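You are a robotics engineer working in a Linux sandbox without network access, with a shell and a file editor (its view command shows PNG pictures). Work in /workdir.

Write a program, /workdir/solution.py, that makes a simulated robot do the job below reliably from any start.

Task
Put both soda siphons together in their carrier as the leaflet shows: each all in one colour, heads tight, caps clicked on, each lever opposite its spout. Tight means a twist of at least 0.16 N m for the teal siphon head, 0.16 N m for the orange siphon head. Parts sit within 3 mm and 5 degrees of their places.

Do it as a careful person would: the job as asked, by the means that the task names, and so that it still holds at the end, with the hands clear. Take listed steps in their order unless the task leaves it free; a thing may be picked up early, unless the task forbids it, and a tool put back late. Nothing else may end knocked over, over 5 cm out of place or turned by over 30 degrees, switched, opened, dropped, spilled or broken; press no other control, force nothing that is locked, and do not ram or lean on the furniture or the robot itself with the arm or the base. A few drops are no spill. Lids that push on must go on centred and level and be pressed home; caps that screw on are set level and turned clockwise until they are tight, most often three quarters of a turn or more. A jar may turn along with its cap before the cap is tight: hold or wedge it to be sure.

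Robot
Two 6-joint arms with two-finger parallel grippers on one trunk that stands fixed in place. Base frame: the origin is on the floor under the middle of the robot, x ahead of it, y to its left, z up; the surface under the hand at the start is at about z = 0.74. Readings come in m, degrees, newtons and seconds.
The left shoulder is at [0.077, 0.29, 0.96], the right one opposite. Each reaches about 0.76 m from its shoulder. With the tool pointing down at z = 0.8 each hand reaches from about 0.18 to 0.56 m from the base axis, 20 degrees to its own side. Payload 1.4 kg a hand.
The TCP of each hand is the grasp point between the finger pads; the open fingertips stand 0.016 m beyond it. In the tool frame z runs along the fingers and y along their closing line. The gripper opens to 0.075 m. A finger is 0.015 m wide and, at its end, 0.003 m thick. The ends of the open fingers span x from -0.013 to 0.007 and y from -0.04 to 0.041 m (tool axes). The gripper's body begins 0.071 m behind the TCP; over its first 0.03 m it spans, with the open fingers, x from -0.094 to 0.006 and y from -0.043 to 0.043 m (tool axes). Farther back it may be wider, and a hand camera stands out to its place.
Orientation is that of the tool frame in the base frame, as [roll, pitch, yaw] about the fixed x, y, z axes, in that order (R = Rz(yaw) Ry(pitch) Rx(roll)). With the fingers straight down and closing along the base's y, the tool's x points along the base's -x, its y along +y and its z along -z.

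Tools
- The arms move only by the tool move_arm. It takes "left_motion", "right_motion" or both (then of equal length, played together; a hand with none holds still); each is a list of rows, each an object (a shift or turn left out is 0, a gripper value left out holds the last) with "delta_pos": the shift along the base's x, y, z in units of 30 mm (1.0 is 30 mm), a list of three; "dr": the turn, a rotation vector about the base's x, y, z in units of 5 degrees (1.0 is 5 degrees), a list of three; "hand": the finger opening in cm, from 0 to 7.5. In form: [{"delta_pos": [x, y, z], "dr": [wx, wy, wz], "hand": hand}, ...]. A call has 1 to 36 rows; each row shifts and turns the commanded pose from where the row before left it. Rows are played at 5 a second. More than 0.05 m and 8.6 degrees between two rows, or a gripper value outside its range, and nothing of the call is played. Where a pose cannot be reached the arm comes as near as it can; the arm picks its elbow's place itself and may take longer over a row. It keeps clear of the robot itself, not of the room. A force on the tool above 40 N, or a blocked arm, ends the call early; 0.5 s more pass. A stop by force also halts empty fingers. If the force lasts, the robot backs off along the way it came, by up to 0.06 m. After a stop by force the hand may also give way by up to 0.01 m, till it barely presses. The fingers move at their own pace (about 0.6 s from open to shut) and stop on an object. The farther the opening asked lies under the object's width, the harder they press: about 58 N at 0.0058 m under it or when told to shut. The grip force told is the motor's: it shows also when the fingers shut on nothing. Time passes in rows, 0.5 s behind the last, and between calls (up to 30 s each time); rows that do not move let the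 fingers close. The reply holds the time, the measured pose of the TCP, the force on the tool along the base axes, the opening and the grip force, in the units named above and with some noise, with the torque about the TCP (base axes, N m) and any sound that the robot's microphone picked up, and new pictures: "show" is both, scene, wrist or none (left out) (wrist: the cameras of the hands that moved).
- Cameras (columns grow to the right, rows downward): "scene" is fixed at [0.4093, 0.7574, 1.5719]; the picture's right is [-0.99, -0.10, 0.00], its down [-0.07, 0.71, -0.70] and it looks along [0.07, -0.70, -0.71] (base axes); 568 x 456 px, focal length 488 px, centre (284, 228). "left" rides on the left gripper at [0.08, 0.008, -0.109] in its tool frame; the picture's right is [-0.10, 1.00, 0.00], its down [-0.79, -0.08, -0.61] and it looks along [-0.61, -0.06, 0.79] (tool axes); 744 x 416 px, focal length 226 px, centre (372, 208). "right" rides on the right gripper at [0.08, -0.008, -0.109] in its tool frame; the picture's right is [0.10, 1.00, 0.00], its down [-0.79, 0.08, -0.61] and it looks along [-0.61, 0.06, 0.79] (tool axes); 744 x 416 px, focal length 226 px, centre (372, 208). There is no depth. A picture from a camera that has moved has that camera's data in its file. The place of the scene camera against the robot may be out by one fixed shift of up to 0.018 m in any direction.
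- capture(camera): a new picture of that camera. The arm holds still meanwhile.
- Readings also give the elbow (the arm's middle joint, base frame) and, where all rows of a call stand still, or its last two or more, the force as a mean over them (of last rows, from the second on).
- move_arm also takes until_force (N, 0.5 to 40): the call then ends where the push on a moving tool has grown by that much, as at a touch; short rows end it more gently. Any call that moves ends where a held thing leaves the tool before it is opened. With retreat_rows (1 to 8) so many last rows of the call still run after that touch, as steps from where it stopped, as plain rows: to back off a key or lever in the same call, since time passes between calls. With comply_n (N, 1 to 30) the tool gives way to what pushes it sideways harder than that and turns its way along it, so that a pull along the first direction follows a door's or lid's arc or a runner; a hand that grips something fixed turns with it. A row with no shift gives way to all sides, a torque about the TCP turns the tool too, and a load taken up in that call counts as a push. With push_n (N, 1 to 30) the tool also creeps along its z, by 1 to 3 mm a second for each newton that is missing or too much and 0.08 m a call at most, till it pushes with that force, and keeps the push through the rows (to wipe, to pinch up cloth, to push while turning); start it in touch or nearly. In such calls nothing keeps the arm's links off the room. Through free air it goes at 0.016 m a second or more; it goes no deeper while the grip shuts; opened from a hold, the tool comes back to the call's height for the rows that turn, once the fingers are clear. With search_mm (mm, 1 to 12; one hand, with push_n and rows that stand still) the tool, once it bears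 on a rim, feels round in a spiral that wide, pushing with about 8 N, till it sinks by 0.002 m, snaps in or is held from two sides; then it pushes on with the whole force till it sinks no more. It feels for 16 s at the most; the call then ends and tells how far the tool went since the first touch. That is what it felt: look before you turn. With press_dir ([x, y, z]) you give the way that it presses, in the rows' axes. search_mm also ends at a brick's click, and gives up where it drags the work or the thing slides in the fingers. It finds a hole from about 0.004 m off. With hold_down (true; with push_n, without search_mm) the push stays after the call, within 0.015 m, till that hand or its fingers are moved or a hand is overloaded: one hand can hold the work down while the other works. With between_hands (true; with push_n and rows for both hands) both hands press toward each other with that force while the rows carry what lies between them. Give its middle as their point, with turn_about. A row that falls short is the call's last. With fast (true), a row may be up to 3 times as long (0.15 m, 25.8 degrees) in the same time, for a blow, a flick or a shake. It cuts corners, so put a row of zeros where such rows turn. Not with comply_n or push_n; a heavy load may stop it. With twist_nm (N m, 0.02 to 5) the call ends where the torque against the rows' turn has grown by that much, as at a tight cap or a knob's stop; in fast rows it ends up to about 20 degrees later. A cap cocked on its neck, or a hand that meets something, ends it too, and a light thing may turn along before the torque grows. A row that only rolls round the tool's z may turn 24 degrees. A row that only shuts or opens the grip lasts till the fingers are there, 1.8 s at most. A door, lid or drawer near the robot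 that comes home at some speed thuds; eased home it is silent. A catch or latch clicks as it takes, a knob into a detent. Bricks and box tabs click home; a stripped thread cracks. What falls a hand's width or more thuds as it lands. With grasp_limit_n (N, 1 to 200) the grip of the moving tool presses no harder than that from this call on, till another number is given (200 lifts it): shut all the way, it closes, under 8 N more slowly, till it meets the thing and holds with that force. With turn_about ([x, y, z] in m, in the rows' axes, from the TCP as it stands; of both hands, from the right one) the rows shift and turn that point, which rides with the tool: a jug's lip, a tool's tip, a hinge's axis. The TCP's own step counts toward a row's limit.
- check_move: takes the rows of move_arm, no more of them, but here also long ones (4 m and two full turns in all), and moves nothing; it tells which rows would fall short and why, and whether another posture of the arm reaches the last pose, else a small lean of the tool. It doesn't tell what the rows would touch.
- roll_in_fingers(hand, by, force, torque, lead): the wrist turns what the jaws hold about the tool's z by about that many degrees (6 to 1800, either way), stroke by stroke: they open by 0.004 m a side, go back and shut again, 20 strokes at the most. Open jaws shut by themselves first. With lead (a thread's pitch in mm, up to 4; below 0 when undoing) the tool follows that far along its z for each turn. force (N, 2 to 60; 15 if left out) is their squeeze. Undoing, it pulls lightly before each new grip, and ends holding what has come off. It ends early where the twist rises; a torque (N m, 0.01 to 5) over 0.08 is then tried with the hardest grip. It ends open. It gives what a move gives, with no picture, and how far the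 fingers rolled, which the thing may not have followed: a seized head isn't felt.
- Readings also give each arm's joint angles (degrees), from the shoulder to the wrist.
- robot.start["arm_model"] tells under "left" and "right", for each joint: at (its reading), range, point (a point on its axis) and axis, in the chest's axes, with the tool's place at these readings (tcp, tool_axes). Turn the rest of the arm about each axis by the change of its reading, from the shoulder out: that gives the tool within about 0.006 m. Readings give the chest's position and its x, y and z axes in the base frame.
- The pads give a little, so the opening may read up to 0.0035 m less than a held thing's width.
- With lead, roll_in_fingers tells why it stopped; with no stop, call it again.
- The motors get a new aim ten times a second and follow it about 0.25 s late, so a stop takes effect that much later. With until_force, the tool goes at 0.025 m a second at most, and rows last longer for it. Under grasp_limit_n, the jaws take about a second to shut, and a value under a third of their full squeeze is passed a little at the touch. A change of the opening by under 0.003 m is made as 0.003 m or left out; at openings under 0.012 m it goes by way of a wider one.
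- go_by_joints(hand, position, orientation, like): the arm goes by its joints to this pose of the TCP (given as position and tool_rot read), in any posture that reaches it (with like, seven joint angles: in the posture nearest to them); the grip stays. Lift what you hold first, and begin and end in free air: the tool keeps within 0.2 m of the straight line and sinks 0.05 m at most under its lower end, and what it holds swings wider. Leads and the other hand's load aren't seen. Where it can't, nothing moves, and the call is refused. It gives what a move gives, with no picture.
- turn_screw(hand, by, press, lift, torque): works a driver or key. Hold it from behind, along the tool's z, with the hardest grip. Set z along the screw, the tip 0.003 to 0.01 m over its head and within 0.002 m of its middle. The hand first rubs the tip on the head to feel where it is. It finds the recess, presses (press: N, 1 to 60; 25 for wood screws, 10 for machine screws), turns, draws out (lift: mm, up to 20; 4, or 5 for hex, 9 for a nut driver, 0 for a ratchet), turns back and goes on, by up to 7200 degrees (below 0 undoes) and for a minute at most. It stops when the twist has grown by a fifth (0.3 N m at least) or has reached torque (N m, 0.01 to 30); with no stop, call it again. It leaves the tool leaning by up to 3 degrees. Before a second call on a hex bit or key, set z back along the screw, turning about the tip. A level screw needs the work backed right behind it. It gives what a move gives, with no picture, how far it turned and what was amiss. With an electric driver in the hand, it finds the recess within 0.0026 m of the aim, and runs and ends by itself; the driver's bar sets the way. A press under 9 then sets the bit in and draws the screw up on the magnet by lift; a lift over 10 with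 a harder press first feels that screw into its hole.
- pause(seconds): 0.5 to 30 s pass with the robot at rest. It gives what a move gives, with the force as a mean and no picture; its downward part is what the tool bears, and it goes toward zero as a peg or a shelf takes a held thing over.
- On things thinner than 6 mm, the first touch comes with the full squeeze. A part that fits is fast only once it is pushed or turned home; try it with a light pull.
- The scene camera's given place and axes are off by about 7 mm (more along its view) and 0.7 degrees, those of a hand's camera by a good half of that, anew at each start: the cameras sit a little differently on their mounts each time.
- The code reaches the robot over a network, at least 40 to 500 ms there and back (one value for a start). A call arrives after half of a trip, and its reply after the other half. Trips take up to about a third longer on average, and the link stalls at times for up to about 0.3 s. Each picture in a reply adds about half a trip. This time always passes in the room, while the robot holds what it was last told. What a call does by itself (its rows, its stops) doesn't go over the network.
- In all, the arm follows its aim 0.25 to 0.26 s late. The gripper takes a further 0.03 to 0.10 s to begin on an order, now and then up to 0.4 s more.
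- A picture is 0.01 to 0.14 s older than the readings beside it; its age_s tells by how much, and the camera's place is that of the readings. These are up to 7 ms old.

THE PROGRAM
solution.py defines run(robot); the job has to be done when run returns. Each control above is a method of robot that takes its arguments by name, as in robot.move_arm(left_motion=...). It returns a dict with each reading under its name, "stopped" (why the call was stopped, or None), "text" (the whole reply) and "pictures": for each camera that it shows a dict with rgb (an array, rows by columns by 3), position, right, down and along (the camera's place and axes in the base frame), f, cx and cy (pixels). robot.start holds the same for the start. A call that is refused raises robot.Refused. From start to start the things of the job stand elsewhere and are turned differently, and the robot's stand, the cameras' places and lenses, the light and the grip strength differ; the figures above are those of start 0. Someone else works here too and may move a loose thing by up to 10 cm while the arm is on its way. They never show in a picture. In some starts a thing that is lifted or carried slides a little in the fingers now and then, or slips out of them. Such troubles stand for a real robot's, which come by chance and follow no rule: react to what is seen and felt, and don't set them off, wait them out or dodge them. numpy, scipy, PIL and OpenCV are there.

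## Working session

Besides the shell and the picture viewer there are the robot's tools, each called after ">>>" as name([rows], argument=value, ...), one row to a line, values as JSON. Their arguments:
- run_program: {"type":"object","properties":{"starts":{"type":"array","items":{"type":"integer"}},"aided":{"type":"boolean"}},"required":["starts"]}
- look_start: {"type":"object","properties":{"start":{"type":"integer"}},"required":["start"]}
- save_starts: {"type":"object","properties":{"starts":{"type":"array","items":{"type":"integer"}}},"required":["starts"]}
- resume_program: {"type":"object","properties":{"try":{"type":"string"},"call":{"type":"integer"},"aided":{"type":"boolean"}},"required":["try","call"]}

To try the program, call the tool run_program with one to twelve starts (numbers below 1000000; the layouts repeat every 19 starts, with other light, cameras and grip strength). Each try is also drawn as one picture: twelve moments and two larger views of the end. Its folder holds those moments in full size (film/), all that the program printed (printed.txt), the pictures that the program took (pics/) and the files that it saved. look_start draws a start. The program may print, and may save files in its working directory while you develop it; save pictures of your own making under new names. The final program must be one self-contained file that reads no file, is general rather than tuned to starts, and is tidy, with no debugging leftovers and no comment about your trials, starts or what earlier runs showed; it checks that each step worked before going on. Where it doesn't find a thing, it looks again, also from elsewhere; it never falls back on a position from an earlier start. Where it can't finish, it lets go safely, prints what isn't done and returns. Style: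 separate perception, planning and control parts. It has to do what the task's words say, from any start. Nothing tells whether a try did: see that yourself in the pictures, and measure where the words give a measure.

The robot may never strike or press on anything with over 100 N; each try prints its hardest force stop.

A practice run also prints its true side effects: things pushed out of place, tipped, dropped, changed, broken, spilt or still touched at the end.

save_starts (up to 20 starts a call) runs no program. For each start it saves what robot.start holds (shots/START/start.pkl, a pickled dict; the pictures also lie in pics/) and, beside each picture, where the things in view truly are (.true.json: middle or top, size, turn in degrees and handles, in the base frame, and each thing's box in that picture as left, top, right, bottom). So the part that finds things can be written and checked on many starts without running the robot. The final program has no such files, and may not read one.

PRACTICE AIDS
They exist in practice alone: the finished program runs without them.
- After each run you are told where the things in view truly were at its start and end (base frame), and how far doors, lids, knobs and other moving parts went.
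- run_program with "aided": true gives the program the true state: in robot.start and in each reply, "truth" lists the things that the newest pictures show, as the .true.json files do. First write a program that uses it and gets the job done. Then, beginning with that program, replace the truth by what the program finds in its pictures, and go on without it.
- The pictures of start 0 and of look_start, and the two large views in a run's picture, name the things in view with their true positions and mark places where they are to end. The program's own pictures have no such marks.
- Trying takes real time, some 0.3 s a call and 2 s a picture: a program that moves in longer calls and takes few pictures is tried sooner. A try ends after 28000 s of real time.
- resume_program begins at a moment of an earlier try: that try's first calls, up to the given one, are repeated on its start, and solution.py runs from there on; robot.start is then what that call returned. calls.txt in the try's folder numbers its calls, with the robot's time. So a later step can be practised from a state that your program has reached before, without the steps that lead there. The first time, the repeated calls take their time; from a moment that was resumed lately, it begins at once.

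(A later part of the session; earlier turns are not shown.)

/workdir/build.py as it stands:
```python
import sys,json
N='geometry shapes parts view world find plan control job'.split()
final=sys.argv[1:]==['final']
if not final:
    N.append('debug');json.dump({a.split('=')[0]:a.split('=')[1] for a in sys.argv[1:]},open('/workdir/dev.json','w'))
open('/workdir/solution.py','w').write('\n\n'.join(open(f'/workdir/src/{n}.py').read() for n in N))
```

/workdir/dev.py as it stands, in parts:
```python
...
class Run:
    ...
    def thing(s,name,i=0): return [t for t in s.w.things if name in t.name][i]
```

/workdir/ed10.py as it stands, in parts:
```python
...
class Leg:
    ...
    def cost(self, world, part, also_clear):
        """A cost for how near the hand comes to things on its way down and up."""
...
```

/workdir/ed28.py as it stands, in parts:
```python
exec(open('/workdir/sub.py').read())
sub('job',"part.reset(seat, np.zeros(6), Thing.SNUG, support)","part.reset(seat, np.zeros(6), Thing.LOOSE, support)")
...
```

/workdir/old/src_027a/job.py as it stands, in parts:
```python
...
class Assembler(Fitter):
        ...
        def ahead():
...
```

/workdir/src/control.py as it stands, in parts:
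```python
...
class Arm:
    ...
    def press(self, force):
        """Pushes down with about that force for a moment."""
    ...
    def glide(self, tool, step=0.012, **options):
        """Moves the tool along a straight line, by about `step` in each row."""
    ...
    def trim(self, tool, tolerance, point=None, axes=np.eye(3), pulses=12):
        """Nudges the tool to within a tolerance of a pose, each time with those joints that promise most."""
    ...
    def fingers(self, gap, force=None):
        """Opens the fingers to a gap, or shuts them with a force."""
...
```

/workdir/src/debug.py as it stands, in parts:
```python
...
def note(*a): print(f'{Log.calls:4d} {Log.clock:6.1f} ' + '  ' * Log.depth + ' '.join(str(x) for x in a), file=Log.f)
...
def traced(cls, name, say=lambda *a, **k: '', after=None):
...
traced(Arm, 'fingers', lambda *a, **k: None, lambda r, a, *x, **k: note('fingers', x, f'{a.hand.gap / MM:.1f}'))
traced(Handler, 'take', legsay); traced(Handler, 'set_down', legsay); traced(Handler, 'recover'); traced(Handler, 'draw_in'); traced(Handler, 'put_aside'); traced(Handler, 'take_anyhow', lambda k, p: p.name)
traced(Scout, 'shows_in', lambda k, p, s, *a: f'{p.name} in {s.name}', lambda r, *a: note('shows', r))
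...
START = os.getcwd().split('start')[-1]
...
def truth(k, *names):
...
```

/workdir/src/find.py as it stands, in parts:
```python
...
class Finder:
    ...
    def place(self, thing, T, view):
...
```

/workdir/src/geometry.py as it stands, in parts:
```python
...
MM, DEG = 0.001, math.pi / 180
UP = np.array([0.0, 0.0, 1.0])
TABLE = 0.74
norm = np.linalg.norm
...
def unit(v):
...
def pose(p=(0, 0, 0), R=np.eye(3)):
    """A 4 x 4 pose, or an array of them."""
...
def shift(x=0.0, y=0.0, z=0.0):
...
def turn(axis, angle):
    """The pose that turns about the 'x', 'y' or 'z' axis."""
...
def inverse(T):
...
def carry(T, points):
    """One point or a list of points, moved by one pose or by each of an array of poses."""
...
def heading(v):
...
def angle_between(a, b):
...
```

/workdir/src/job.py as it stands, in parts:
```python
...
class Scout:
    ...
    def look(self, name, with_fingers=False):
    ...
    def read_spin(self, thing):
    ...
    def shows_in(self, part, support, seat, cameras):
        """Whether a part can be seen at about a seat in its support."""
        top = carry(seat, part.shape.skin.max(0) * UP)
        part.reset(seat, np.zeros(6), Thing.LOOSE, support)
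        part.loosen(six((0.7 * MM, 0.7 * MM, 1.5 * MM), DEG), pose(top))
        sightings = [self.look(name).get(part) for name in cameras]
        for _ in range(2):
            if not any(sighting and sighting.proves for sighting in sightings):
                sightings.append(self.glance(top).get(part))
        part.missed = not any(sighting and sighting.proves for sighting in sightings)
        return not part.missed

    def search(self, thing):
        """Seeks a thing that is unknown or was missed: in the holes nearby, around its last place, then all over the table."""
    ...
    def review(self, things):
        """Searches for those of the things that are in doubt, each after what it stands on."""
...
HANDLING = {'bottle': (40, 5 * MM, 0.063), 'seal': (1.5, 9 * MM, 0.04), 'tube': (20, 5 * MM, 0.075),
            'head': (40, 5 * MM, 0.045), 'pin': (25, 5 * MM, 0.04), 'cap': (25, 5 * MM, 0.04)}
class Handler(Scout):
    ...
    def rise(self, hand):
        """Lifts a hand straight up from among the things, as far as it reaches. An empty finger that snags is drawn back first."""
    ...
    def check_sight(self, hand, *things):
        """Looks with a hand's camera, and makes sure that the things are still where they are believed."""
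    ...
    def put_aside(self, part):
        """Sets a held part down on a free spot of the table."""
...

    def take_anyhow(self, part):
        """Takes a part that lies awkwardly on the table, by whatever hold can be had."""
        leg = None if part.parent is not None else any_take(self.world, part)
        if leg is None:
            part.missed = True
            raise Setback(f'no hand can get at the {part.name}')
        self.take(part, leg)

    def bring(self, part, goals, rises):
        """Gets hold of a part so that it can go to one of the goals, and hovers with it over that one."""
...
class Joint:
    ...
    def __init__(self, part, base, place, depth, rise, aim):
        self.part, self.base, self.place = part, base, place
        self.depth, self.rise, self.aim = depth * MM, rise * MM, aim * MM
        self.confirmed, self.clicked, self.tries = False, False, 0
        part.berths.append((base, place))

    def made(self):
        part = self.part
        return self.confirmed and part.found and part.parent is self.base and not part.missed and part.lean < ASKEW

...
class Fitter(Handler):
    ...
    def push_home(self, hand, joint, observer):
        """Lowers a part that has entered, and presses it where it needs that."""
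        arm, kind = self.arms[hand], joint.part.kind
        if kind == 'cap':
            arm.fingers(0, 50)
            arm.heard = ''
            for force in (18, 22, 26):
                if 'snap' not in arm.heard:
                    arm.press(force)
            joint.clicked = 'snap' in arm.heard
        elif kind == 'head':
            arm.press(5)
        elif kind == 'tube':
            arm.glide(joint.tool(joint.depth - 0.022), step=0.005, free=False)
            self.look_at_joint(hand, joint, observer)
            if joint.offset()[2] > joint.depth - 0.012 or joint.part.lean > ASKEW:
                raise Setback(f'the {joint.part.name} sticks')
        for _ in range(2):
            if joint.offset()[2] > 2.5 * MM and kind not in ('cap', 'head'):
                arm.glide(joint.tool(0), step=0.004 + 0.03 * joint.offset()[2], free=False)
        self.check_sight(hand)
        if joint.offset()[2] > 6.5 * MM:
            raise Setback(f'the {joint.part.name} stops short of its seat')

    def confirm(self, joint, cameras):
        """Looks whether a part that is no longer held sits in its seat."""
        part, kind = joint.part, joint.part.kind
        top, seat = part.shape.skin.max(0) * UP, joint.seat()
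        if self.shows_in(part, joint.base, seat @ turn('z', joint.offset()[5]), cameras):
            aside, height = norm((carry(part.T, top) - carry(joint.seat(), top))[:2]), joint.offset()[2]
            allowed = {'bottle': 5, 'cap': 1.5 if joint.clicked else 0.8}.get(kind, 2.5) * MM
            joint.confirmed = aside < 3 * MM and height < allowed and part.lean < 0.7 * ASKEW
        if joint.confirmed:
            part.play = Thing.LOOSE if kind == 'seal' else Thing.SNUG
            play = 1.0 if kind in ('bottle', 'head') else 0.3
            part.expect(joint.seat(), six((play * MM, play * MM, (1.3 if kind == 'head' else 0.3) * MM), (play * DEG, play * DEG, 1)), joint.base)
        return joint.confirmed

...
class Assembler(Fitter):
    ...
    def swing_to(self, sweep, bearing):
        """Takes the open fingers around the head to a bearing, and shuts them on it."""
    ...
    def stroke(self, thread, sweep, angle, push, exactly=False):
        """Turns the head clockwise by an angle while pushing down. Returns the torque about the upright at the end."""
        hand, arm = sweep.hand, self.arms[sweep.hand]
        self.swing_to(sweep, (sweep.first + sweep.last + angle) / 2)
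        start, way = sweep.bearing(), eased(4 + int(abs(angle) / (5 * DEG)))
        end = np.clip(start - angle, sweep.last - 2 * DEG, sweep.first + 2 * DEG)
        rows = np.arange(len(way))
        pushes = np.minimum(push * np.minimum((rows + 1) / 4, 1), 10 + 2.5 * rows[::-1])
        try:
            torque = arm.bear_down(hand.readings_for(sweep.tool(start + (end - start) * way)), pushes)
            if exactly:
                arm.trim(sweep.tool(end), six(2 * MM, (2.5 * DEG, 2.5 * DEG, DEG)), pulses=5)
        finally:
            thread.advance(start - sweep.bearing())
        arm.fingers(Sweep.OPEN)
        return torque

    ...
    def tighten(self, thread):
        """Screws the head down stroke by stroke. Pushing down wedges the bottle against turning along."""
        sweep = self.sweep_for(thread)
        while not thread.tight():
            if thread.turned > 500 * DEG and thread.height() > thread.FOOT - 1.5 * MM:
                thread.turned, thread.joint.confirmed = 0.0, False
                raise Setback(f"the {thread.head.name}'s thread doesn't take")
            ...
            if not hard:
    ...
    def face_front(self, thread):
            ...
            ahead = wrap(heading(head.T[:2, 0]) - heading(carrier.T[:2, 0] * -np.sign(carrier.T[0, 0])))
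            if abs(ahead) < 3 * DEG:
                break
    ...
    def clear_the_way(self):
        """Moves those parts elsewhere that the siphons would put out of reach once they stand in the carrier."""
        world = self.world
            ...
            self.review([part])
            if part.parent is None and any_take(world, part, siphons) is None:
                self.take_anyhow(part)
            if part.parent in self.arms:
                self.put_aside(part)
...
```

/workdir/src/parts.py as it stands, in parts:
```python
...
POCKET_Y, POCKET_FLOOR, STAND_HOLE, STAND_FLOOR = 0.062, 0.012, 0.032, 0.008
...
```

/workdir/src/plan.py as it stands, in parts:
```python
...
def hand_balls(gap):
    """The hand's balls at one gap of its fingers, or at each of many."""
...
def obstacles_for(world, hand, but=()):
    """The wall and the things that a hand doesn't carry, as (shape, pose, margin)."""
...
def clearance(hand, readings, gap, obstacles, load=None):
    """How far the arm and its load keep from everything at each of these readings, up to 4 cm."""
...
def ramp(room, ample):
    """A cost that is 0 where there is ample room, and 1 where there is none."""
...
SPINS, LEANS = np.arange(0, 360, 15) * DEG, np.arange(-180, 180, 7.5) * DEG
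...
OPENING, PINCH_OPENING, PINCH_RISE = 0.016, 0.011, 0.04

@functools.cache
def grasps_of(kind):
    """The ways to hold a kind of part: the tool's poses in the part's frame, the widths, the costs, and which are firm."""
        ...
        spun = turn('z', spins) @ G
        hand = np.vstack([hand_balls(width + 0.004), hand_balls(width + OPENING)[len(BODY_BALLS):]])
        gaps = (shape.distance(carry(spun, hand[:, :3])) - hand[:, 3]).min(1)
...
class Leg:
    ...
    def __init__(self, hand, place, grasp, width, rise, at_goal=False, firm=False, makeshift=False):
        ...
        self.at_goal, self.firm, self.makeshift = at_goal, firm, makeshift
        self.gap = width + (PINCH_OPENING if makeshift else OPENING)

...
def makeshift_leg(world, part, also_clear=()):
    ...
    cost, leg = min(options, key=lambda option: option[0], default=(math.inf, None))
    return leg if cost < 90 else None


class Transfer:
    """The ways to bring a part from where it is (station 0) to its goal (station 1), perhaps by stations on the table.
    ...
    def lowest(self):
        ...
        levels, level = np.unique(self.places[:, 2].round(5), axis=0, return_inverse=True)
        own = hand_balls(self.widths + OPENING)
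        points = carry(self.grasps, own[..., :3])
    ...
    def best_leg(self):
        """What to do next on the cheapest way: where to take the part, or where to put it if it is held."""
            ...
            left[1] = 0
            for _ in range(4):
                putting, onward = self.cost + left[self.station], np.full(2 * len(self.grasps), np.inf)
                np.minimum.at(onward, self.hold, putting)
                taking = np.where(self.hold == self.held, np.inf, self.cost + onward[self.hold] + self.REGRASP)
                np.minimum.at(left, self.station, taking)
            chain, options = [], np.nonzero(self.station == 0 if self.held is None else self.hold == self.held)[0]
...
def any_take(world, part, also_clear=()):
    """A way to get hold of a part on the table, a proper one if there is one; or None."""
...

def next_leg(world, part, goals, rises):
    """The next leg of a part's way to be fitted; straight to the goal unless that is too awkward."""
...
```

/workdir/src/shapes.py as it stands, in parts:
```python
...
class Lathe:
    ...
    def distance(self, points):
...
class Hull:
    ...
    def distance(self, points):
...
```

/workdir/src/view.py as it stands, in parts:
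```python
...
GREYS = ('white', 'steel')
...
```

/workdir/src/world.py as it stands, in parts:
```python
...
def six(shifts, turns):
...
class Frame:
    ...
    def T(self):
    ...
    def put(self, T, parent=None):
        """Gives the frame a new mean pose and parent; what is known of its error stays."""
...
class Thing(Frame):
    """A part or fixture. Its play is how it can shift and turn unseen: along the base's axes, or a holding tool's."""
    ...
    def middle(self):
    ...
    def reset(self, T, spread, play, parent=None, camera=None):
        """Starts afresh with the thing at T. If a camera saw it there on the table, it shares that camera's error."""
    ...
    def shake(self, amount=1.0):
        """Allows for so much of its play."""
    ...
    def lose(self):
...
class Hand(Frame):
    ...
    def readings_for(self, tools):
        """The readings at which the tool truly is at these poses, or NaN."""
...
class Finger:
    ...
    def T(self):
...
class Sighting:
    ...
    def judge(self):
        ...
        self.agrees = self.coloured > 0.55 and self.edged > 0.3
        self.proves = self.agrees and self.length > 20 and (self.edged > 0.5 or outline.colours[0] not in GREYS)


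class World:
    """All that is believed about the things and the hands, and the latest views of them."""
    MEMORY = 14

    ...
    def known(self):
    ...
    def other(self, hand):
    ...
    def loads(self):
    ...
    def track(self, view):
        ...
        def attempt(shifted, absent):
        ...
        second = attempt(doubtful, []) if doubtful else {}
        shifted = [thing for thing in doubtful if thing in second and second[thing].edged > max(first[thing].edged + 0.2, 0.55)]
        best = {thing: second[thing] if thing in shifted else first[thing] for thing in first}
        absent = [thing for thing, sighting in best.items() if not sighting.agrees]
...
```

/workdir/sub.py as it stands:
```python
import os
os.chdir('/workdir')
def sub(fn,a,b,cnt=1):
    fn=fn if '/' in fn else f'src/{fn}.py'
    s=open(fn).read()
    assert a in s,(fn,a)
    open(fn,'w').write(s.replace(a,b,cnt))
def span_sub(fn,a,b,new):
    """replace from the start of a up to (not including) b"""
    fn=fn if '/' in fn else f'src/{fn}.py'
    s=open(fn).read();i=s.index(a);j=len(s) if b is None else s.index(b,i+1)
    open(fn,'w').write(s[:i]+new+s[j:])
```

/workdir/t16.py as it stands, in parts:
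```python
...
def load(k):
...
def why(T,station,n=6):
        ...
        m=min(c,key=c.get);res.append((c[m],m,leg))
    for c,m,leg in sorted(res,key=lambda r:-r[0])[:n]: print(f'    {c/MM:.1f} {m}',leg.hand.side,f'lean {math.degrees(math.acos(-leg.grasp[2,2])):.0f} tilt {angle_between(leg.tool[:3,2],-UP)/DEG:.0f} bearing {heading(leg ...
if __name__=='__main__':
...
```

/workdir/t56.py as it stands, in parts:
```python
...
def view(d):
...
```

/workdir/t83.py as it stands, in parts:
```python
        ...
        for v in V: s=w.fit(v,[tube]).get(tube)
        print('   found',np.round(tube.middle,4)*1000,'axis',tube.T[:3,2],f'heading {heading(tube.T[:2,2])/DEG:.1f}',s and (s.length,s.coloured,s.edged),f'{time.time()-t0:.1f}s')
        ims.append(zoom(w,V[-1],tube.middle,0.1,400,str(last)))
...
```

```bash
cd /workdir && cat > t93.py <<'EOF'
exec(open('/workdir/t16.py').read().split('if __na'+'me__')[0])
for k in (14,3,13,18,8,16):
    w=load(k)
    print(k,' '.join(f'{t.colour[0]}{t.kind}{np.round(t.middle[:2],3)}' for t in w.known()), 'leaflet yaw', heading(w.leaflet.T[:2,0])/DEG, w.leaflet.T[:2,3])
EOF
python3 t93.py; ls shots; ls runs | sed 's/_start.*//' | uniq | tail -3; cat src/geometry.py | sed -n 1,185p
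```

```text
14 pleaflet[ 0.84 -0.12] wcarrier[ 0.6  -0.13] tbottle[0.39 0.27] obottle[0.7  0.21] bstand[ 0.52 -0.34] wtube[ 0.52 -0.3 ] wtube[ 0.53 -0.37] thead[ 0.42 -0.61] ohead[ 0.32 -0.31] tcap[ 0.47 -0.22] ocap[ 0.76 -0.51] rseal[0.51 0.05] rseal[0.35 0.08] bpin[ 0.4  -0.37] bpin[ 0.45 -0.06] leaflet yaw 8.816004145146117 [ 0.77 -0.13]
3 pleaflet[0.84 0.09] wcarrier[0.6  0.07] tbottle[0.41 0.45] obottle[0.38 0.14] bstand[ 0.51 -0.16] wtube[ 0.5  -0.13] wtube[ 0.51 -0.19] thead[ 0.6  -0.28] ohead[ 0.78 -0.18] tcap[0.44 0.02] ocap[ 0.47 -0.29] rseal[0.54 0.25] rseal[ 0.65 -0.14] bpin[0.43 0.3 ] bpin[ 0.48 -0.06] leaflet yaw -6.76844788241227 [0.77 0.1 ]
13 pleaflet[0.91 0.02] wcarrier[ 0.6  -0.03] tbottle[0.42 0.27] obottle[0.72 0.2 ] bstand[ 0.47 -0.22] wtube[ 0.47 -0.19] wtube[ 0.47 -0.25] thead[ 0.48 -0.39] ohead[ 0.73 -0.19] tcap[ 0.65 -0.3 ] ocap[ 0.63 -0.39] rseal[ 0.54 -0.19] rseal[0.53 0.37] bpin[ 0.34 -0.24] bpin[ 0.39 -0.23] leaflet yaw -0.8096868130517055 [0.84 0.02]
18 pleaflet[ 0.84 -0.12] wcarrier[ 0.6  -0.13] tbottle[0.45 0.2 ] obottle[0.63 0.09] bstand[ 0.44 -0.24] wtube[ 0.43 -0.21] wtube[ 0.45 -0.27] thead[ 0.63 -0.51] ohead[ 0.44 -0.45] tcap[ 0.42 -0.1 ] ocap[ 0.54 -0.66] rseal[ 0.49 -0.15] rseal[0.39 0.04] bpin[ 0.71 -0.13] bpin[ 0.57 -0.34] leaflet yaw -2.8723348755226734 [ 0.77 -0.12]
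8 pleaflet[0.86 0.14] wcarrier[0.6  0.17] tbottle[0.44 0.38] obottle[0.43 0.24] bstand[ 0.49 -0.06] wtube[ 0.49 -0.03] wtube[ 0.5 -0.1] thead[ 0.48 -0.21] ohead[ 0.64 -0.01] tcap[ 0.57 -0.34] ocap[ 0.65 -0.13] rseal[0.43 0.07] rseal[0.64 0.41] bpin[0.51 0.02] bpin[0.43 0.11] leaflet yaw -12.727208951772825 [0.8  0.15]
16 pleaflet[0.91 0.02] wcarrier[0.6  0.02] tbottle[0.51 0.42] obottle[0.4  0.18] bstand[ 0.52 -0.24] wtube[ 0.52 -0.21] wtube[ 0.53 -0.27] thead[ 0.31 -0.38] ohead[ 0.63 -0.34] tcap[ 0.39 -0.03] ocap[ 0.64 -0.17] rseal[0.55 0.19] rseal[0.43 0.07] bpin[ 0.31 -0.16] bpin[ 0.4  -0.12] leaflet yaw -3.559884229679661 [0.84 0.02]
0
1
10
109
11
113
12
128
13
132
14
147
15
151
16
166
17
170
18
2
3
4
41
46
5
51
52
54
56
6
60
7
71
75
79
8
9
90
94
032
033
034
"""Puts two soda siphons together in their carrier, step by step as the leaflet shows.

Models      rigid poses, the arms' kinematics, and the shapes of the parts and the hands
Perception  one joint estimate of the things' poses and the arms' errors, fitted to every picture
Planning    grasps, places to take hold anew, viewpoints and free paths
Control     moves that allow for soft, sticking joints
The job     the leaflet's steps, each checked before the next

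Lengths are in metres (outlines of shapes in millimetres) and angles in radians.
"""
import contextlib
import functools
import itertools
import math

import cv2
import numpy as np
from scipy import ndimage
from scipy.linalg import block_diag
from scipy.sparse.csgraph import dijkstra
from scipy.spatial import ConvexHull
from scipy.spatial.transform import Rotation

MM, DEG = 0.001, math.pi / 180
UP = np.array([0.0, 0.0, 1.0])
TABLE = 0.74
norm = np.linalg.norm


# ======================================================================================
# Models: poses
# ======================================================================================

def unit(v):
    return np.asarray(v, float) / (norm(v, axis=-1, keepdims=True) + 1e-12)


def wrap(angle):
    return (angle + math.pi) % (2 * math.pi) - math.pi


def pose(p=(0, 0, 0), R=np.eye(3)):
    """A 4 x 4 pose, or an array of them."""
    T = np.zeros(np.broadcast_shapes(np.shape(p)[:-1], np.shape(R)[:-2]) + (4, 4))
    T[..., :3, :3], T[..., :3, 3], T[..., 3, 3] = R, p, 1
    return T


def shift(x=0.0, y=0.0, z=0.0):
    return pose(np.stack(np.broadcast_arrays(x, y, z), -1))


def turn(axis, angle):
    """The pose that turns about the 'x', 'y' or 'z' axis."""
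    i, j = {'x': (1, 2), 'y': (2, 0), 'z': (0, 1)}[axis]
    T = np.tile(np.eye(4), np.shape(angle) + (1, 1))
    T[..., i, i] = T[..., j, j] = np.cos(angle)
    T[..., j, i], T[..., i, j] = np.sin(angle), -np.sin(angle)
    return T


def inverse(T):
    R = np.swapaxes(T[..., :3, :3], -1, -2)
    return pose(-(R @ T[..., :3, 3:])[..., 0], R)


def carry(T, points):
    """One point or a list of points, moved by one pose or by each of an array of poses."""
    points = np.asarray(points, float)
    return points @ np.swapaxes(T[..., :3, :3], -1, -2) + (T[..., None, :3, 3] if points.ndim > 1 else T[..., :3, 3])


def displacement(twist):
    return pose(twist[..., :3], Rotation.from_rotvec(twist[..., 3:]).as_matrix())


def rotation_vector(T):
    return Rotation.from_matrix(T[..., :3, :3]).as_rotvec()


def adjoint(T):
    """Takes a twist (shift, turn) from the frame T to the frame that T is given in."""
    A = np.zeros((6, 6))
    A[:3, :3] = A[3:, 3:] = T[:3, :3]
    A[:3, 3:] = np.cross(T[:3, 3], T[:3, :3].T).T
    return A


def about(point, T):
    """The motion T, made about a point instead of the origin."""
    return pose(point) @ T @ pose(-np.asarray(point))


def along(a, b):
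    """A pose at a whose z axis points to b."""
    z = unit(np.subtract(b, a))
    x = unit(np.cross([0, 1, 0] if abs(z[1]) < 0.9 else [1, 0, 0], z))
    return pose(a, np.column_stack([x, np.cross(z, x), z]))


def between(A, B, fractions):
    """Poses on the straight way from A to B."""
    t = np.asarray(fractions, float)[:, None]
    R = Rotation.from_rotvec(t * rotation_vector(B @ inverse(A))).as_matrix() @ A[:3, :3]
    return pose(A[:3, 3] * (1 - t) + B[:3, 3] * t, R)


def mismatch(A, B):
    """The shift and the turn that take the pose A to B."""
    return np.concatenate([B[..., :3, 3] - A[..., :3, 3], rotation_vector(B @ inverse(A))], -1)


def heading(v):
    return math.atan2(v[1], v[0])


def angle_between(a, b):
    return math.acos(np.clip(unit(a) @ unit(b), -1, 1))


# ======================================================================================
# Models: kinematics of one arm, in the frame of its foot
# ======================================================================================

FEET = {'left': (0.06, 0.3, 0.96), 'right': (0.06, -0.3, 0.96)}
SHOULDER, UPPER_ARM, FOREARM, WRIST = 0.02, 0.264, (0.245, 0.06), 0.074
WRIST_TO_TOOL = turn('y', math.pi) @ shift(0.044, 0, 0.1663)
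JOINT_LOW = np.array([-140, -88, 28, -88, -88, -118]) * DEG
JOINT_HIGH = np.array([140, 118, 175, 88, 88, 118]) * DEG


def tool_pose(point, bearing, tilt, roll=0.0):
    """The fingers lean by `tilt` from straight down toward `bearing` and are rolled about themselves."""
    return pose(point) @ turn('z', bearing) @ turn('y', math.pi - np.asarray(tilt)) @ turn('z', roll)


def joint_frames(q):
    """The frames of the six joints and, last, of the tool."""
    q = np.moveaxis(q, -1, 0)
    steps = [turn('z', q[0]), shift(x=SHOULDER) @ turn('y', q[1]), shift(z=UPPER_ARM) @ turn('y', q[2] - math.pi / 2),
             shift(FOREARM[0], 0, FOREARM[1]) @ turn('y', q[3] - math.pi / 2), shift(z=-WRIST) @ turn('x', q[4]),
             turn('z', q[5]), WRIST_TO_TOOL]
    return np.stack(list(itertools.accumulate(steps, np.matmul)), -3)


def forward(q):
    return joint_frames(q)[..., 6, :, :]


def joint_axes(frames):
    return frames[range(6), :3, [2, 1, 1, 1, 0, 2]]


def joint_twists(frames, point):
    """How a point on the tool shifts and turns for each joint's turn, as columns."""
    axes = joint_axes(frames)
    return np.hstack([np.cross(axes, point - frames[:6, :3, 3]), axes]).T


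def joints_for(T):
    """The joint angles that put the tool at T, or NaN where it is out of reach."""
    W = T @ inverse(WRIST_TO_TOOL)
    x, y, z = np.moveaxis(W[..., :3, 3], -1, 0)
    yaw = np.arctan2(y, x)
    c, s = np.cos(yaw)[..., None], np.sin(yaw)[..., None]
    ahead, aside = c * W[..., 0, :3] + s * W[..., 1, :3], c * W[..., 1, :3] - s * W[..., 0, :3]
    pitch = np.arctan2(ahead[..., 2], W[..., 2, 2])
    r, h = np.hypot(x, y) - SHOULDER + WRIST * np.sin(pitch), z + WRIST * np.cos(pitch)
    fore = math.hypot(*FOREARM)
    cosine = (r * r + h * h - UPPER_ARM ** 2 - fore ** 2) / (2 * UPPER_ARM * fore)
    bend = np.arccos(np.where(abs(cosine) <= 1, cosine, np.nan))
    shoulder = np.arctan2(r, h) - np.arctan2(fore * np.sin(bend), UPPER_ARM + fore * cosine)
    elbow = bend + math.pi / 2 - math.atan2(*FOREARM)
    return np.stack([yaw, shoulder, elbow, wrap(pitch + math.pi - shoulder - elbow),
                     -np.arcsin(aside[..., 2].clip(-1, 1)), np.arctan2(aside[..., 0], aside[..., 1])], -1)


def weight_torques(q):
    """About what the arm's own weight puts on each joint, in N m."""
    frames = joint_frames(q)
    at = frames[:, :3, 3]
    middles = np.array([at[0], (at[1] + at[2]) / 2, (at[2] + at[3]) / 2, (at[3] + at[4]) / 2, at[4],
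                        carry(frames[6], (-0.039, 0, -0.086))])
    weights = np.outer([0, 1.3, 1.0, 0.45, 0.35, 0.6], -9.81 * UP)
    return np.array([axis @ np.cross(middles[j:] - at[j], weights[j:]).sum(0) for j, axis in enumerate(joint_axes(frames))])
```

View /workdir/shots/14/pics/000_scene.png

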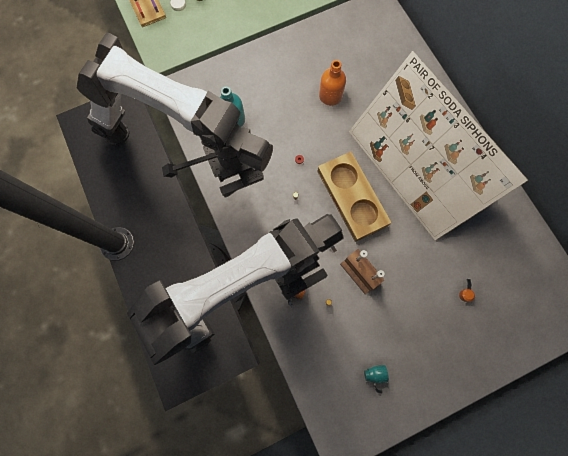

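```bash
cd /workdir && cp -r src src_ed28 && cat > ed29.py <<'EOF'
exec(open('/workdir/sub.py').read())
# 1 false alarms
sub('job',"part.reset(seat, np.zeros(6), Thing.LOOSE, support)","part.reset(seat, np.zeros(6), Thing.LOOSE if part.kind in ('bottle', 'seal') else Thing.SNUG, support)")
sub('world',"""        shifted = [thing for thing in doubtful if thing in second and second[thing].edged > max(first[thing].edged + 0.2, 0.55)]
""","""        shifted = [thing for thing in doubtful if thing in second and second[thing].betters(first[thing])]
""")
sub('world',"""        self.proves = self.agrees and self.length > 20 and (self.edged > 0.5 or outline.colours[0] not in GREYS)
""","""        self.proves = self.agrees and self.length > 20 and (self.edged > 0.5 or outline.colours[0] not in GREYS)

    def betters(self, other):
        \"\"\"Whether clearly more of the rim lies on edges than in another fit, and not just because less of it is in view.\"\"\"
        return self.edged > max(other.edged + 0.2, 0.55) and self.edged * self.length > 1.15 * other.edged * other.length
""")
# 2 fast
sub('job',"""        self.confirmed, self.clicked, self.tries = False, False, 0
""","""        self.confirmed = False  # the part was seen in its seat
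        self.fast = False  # it has clicked on, or its thread has taken: it must not be lifted again
        self.tries = 0
""")
sub('job',"return self.confirmed and part.found and","return self.fast or self.confirmed and part.found and")
sub('job',"""        if kind == 'cap':
            arm.fingers(0, 50)
            arm.heard = ''
            for force in (18, 22, 26):
                if 'snap' not in arm.heard:
                    arm.press(force)
            joint.clicked = 'snap' in arm.heard
        elif""","""        if kind == 'cap':
            arm.fingers(0, 50)
            arm.heard = ''
            for force in (18, 22, 26):
                with contextlib.suppress(Setback):
                    arm.press(force)
                joint.fast = 'snap' in arm.heard
                if joint.fast or joint.part.parent is not hand:
                    return
        elif""")
sub('job',"""            allowed = {'bottle': 5, 'cap': 1.5 if joint.clicked else 0.8}.get(kind, 2.5) * MM
""","""            allowed = {'bottle': 5, 'cap': 0.8}.get(kind, 2.5) * MM
""")
sub('job',"""        if joint.confirmed:
            part.play""","""        joint.confirmed |= joint.fast
        if joint.confirmed:
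            part.play""")
sub('job',"""            if thread.turned > 500 * DEG and thread.height() > thread.FOOT - 1.5 * MM:
""","""            thread.joint.fast = thread.height() < thread.FOOT - 1.5 * MM
            if thread.turned > 500 * DEG and not thread.joint.fast:
""")
# 4 facing
sub('job',"""        self.swing_to(sweep, (sweep.first + sweep.last + angle) / 2)
""","""        leeway = np.clip((sweep.first - sweep.last - abs(angle)) / 2, 0, 12 * DEG)  # at some bearings, the shutting fingers turn the head
        self.swing_to(sweep, (sweep.first + sweep.last + angle) / 2 + self.world.chance.uniform(-leeway, leeway))
""")
sub('job',"""        for _ in range(4):
            for hand in self.arms:
                self.rise(hand)
            self.read_spin(head)
""","""        for rounds_left in range(6, -1, -1):
            for hand in self.arms:
                self.rise(hand)
            self.read_spin(head)
""")
sub('job',"if abs(ahead) < 3 * DEG:","if abs(ahead) < 3 * DEG or not rounds_left:")
# 5 opening
sub('plan',"""@functools.cache
def grasps_of""","""def gap_for(width):
    \"\"\"How far the fingers are open as they come down on a part; slim ones topple easily and get more room.\"\"\"
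    return np.maximum(width + OPENING, 0.04)


@functools.cache
def grasps_of""")
sub('plan',"hand_balls(width + OPENING)[len","hand_balls(gap_for(width))[len")
sub('plan',"hand_balls(self.widths + OPENING)","hand_balls(gap_for(self.widths))")
sub('plan',"self.gap = width + (PINCH_OPENING if makeshift else OPENING)","""self.gap = width + PINCH_OPENING if makeshift else gap_for(width)
        self.shaky = False  # a makeshift that may well fail""")
# 3 rake
sub('plan',"""    return leg if cost < 90 else None
""","""    if cost < 90:
        leg.shaky = cost > 7
        return leg
    return None
""")
sub('plan',"""def next_leg(""","""def rake_line(world, part):
    \"\"\"Where a tube's foot starts behind a part, and where it ends, to draw the part toward an arm and into the open.\"\"\"
    middle = np.append(carry(part.T, part.shape.solids[0].skin).mean(0)[:2], TABLE + 0.009)
    others, options = [thing for thing in world.known() if thing is not part and not isinstance(thing.parent, Hand)], []
    for way in turn('z', SPINS)[:, :3, 0]:
        behind = middle - np.outer(np.arange(0, 0.1, MM), way)
        start = behind[part.shape.distance(carry(inverse(part.T), behind)) < 0.016][-1]
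        end = middle + 0.045 * way
        line = np.linspace(start, end + 0.02 * way, 12)
        room = min(thing.shape.distance(carry(inverse(thing.T), line)).min() for thing in others)
        reach = min(norm(end - hand.foot.T[:3, 3]) for hand in world.hands.values())
        options.append((reach + norm(start - middle) + 0.3 * ramp(room, 0.05), start, end))
    return min(options, key=lambda option: option[0])[1:]


def rake_poses(start, end):
    \"\"\"Poses of a tube with its foot at the start of a line, upright or leaning ahead.\"\"\"
    leans = pose(start) @ turn('z', heading(end - start)) @ turn('y', np.array([0, 12, 24]) * DEG)
    return (leans[:, None] @ turn('z', SPINS)).reshape(-1, 4, 4)


def next_leg(""")
sub('job',"""    def take_anyhow(self, part):
        \"\"\"Takes a part that lies awkwardly on the table, by whatever hold can be had.\"\"\"
        leg = None if part.parent is not None else any_take(self.world, part)
""","""    def rake(self, part, tube):
        \"\"\"Draws a part along the table with the foot of a dip tube, and finds it again.\"\"\"
        world = self.world
        self.review([tube])
        hand = self.bring(tube, lambda: rake_poses(*rake_line(world, part)), lambda: (HANDLING['tube'][2], 0.045))
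        arm = self.arms[hand]
        for height in (0.012, 0.0):
            part.shake()
            self.check_sight(hand, tube, part)
            self.look('scene')
            start, end = rake_line(world, part)
            tool = pose(start + height * UP - tube.T[:3, 3]) @ hand.T
            arm.trim(tool, six(1.5 * MM, 5 * DEG), tube.T[:3, 3], pulses=8)
        tools = pose(np.linspace(0, end - start, 12)) @ tool
        free = clearance(hand, hand.readings_for(tools), hand.gap, obstacles_for(world, hand, [part]), tube) > 2 * MM
        part.lose()
        for tool in tools[np.logical_and.accumulate(free)][-1:]:
            arm.glide(tool, step=0.005, free=False)
        arm.glide(pose(0.01 * unit(start - end) + 0.004 * UP) @ hand.T, free=False)
        self.rise(hand)
        self.search(part)

    def take_anyhow(self, part):
        \"\"\"Takes a part that lies awkwardly on the table, by whatever hold can be had. If there is no good one, it is raked first.\"\"\"
        world = self.world
        leg = None if part.parent is not None else any_take(world, part)
        rakes = [tube for tube in world.tubes if tube.parent not in world.bottles and part.parent is None and part.kind not in ('bottle', 'tube')]
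        for _ in range(3):
            if rakes and (leg is None or leg.shaky):
                self.rake(part, min(rakes, key=lambda tube: (tube.parent not in self.arms, norm(tube.middle - part.middle))))
                leg = any_take(world, part)
        for load in world.loads():
            self.put_aside(load)
            leg = any_take(world, part)
""")
sub('job',"""            if part.parent is None and any_take(world, part, siphons) is None:
                self.take_anyhow(part)
""","""            if part.parent is None and ((leg := any_take(world, part, siphons)) is None or leg.shaky):
                self.take_anyhow(part)
""")
sub('job',"""Moves those parts elsewhere that the siphons would put out of reach once they stand in the carrier.""","""Moves those parts elsewhere that would be hard to get at once the siphons stand in the carrier.""")
sub('debug',"traced(Handler, 'draw_in');","traced(Handler, 'draw_in'); traced(Handler, 'rake', lambda k, p, t: f'{p.name} at {p.middle} {p.T[:3, 0]}', lambda r, k, p, t: note('raked to', p.middle, p.T[:3, 2]));")
EOF
python3 ed29.py && cat > t93.py <<'EOF'
exec(open('/workdir/t16.py').read().split('if __na'+'me__')[0])
for k,kind,i in ((14,'cap',1),(3,'head',1),(18,'pin',0),(13,'head',1),(8,'head',1)):
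    w=load(k);part=getattr(w,kind+'s')[i];t0=time.time()
    s,e=rake_line(w,part);print(k,part.name,np.round(part.middle,3),np.round(s,3),np.round(e,3),heading(e-s)/DEG)
    tube=min(w.tubes,key=lambda t:norm(t.middle-part.middle))
    leg=next_leg(w,tube,rake_poses(s,e),(0.075,0.045))
    if leg is None: print('  no leg');continue
    print('  take',leg.hand.side,f'lean {math.degrees(math.acos(-leg.grasp[2,2])):.0f}',leg.grasp[2,3],np.round(leg.hand.readings_for(leg.tool)/DEG),f'{time.time()-t0:.1f}s')
    D=Transfer(w,tube,rake_poses(s,e),(0.075,0.045),fitting=True);D.best_leg();print('  total',D.total)
    E=np.nonzero(D.station==1)[0];E=E[np.argsort(D.cost[E])][:3]
    for e_ in E:
        l=D.leg(e_);print('   goal',f'{D.cost[e_]:.1f} lean {math.degrees(math.acos(-l.grasp[2,2])):.0f} tubelean {angle_between(l.place[:3,2],UP)/DEG:.0f}',np.round(l.hand.readings_for(l.tool)/DEG))
    if k==14:
        T0=part.T
        for d in (0.02,0.03,0.04,0.05,0.06,0.08):
            part.put(pose(unit(e-s)*d)@T0);l=any_take(w,part);print('   ',d,l and (l.makeshift,l.shaky,np.round(l.hand.readings_for(l.tool)/DEG)))
EOF
python3 build.py && python3 t93.py
```

```text
14 orange cap [ 0.76 -0.51  0.75] [ 0.78 -0.53  0.75] [ 0.71 -0.51  0.75] 165.00000000000003
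  take right lean 45 0.14669777054234137 [-10.  18. 112.   5.   5.   6.] 0.1s
  total 0.6527025051578998
   goal 0.4 lean 45 tubelean 24 [-19.  59.  64. -13.   3.   1.]
   goal 0.5 lean 52 tubelean 24 [-19.  59.  72. -28.   4.   1.]
   goal 0.5 lean 45 tubelean 24 [-16.  60.  62. -11.  -9. -10.]
    0.02 (True, np.False_, array([-20.,  77.,  43.,   5.,   8.,   5.]))
    0.03 (True, np.False_, array([-20.,  76.,  47.,   2.,  12.,  11.]))
    0.04 (True, np.False_, array([-21.,  75.,  48.,   5.,  16.,  13.]))
    0.05 (False, False, array([-23.,  79.,  39.,  13.,  25.,  21.]))
    0.06 (False, False, array([-23.,  75.,  47.,   9.,  25.,  21.]))
    0.08 (False, False, array([-24.,  69.,  60.,   3.,  25.,  21.]))
3 orange head [ 0.78 -0.18  0.76] [ 0.82 -0.2   0.75] [ 0.74 -0.17  0.75] 165.0
  take right lean 52 0.1456589735739452 [ 13.  13. 125. -11.   2.   2.] 0.1s
  total 0.8521291374767661
   goal 0.6 lean 52 tubelean 24 [ 14.  64.  62. -21. -16.   2.]
   goal 0.6 lean 68 tubelean 12 [  8.  68.  52. -19.   5.   7.]
   goal 0.6 lean 68 tubelean 12 [ 12.  69.  51. -20. -12.   1.]
18 brass pin [ 0.71 -0.13  0.76] [ 0.72 -0.11  0.75] [ 0.7  -0.17  0.75] -104.99999999999999
  take right lean 60 0.14436935750346352 [ 16.  -3. 149. -27.  -6.  -3.] 0.1s
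  total 0.736172885955545
   goal 0.4 lean 60 tubelean 0 [17. 58. 56.  5. -1. -1.]
   goal 0.4 lean 68 tubelean 0 [ 17.  55.  69. -12.  -2.  -1.]
   goal 0.4 lean 75 tubelean 0 [ 17.  54.  77. -27.  -2.  -0.]
13 orange head [ 0.73 -0.19  0.76] [ 0.77 -0.15  0.75] [ 0.71 -0.21  0.75] -135.00000000000003
  take right lean 52 0.1456589735739452 [ 16.   5. 134. -12.  -1.  -1.] 0.1s
  total 0.8108797252657531
   goal 0.4 lean 75 tubelean 0 [ 11.  63.  59. -18.   4.   1.]
   goal 0.5 lean 60 tubelean 12 [  8.  58.  66. -15.   9.  -3.]
   goal 0.5 lean 75 tubelean 0 [ 15.  64.  57. -16. -15.  -4.]
8 orange head [ 0.64 -0.01  0.76] [0.68 0.   0.75] [ 0.61 -0.02  0.75] -165.0
  take right lean 30 0.14795640646055103 [31. 35. 79. 35.  2.  4.] 0.0s
  total 0.5620344976691434
   goal 0.3 lean 45 tubelean 12 [26. 53. 63.  6.  1.  4.]
   goal 0.3 lean 45 tubelean 12 [ 29.  54.  62.   7. -12.  -8.]
   goal 0.3 lean 30 tubelean 24 [ 29.  49.  70.   7. -12.  -9.]
```

```bash
cd /workdir && cat > ed30.py <<'EOF'
exec(open('/workdir/sub.py').read())
sub('plan',"< 0.016][-1]","< 0.018][-1]")
sub('plan',"end = middle + 0.045 * way","end = middle + 0.055 * way")
sub('plan',"np.array([0, 12, 24]) * DEG","np.array([0, 6, 12]) * DEG")
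EOF
python3 ed30.py && cat > e15.py <<'EOF'
def script(k):
    """raking"""
    k.attempt(k.survey,False);w=k.world;lay=int(START)%19;ok=True
    part=max((*w.heads,*w.pins,*w.caps),key=lambda p:p.middle[0]);truth(k,part.kind)
    if lay!=14:
        def force():
            k.rake(part,min(w.tubes,key=lambda t:norm(t.middle-part.middle)));truth(k,part.kind,'tube')
            for load in w.loads(): k.put_aside(load)
        ok=k.attempt(force,False)
    ok=any(k.attempt(k.clear_the_way,i>0 or not ok) for i in range(3))
    k.look('scene');truth(k,part.kind,'tube')
    def tube_up():
        tube=max(w.tubes,key=lambda t:t.lean);k.review([tube])
        goals=w.carrier.T@shift(0,-POCKET_Y,POCKET_FLOOR+0.033)@turn('z',SPINS)
        h=k.bring(tube,lambda:goals,lambda:(0.075,0.155));k.check_sight(h,tube);k.look('scene');note('TUBE',carry(tube.T,tube.shape.middle),tube.lean/DEG);truth(k,'tube')
        k.put_aside(tube)
    any(k.attempt(tube_up,i>0 or not ok) for i in range(3))
EOF
python3 build.py script=e15.py cap=1100
```

```text
(no output)
```

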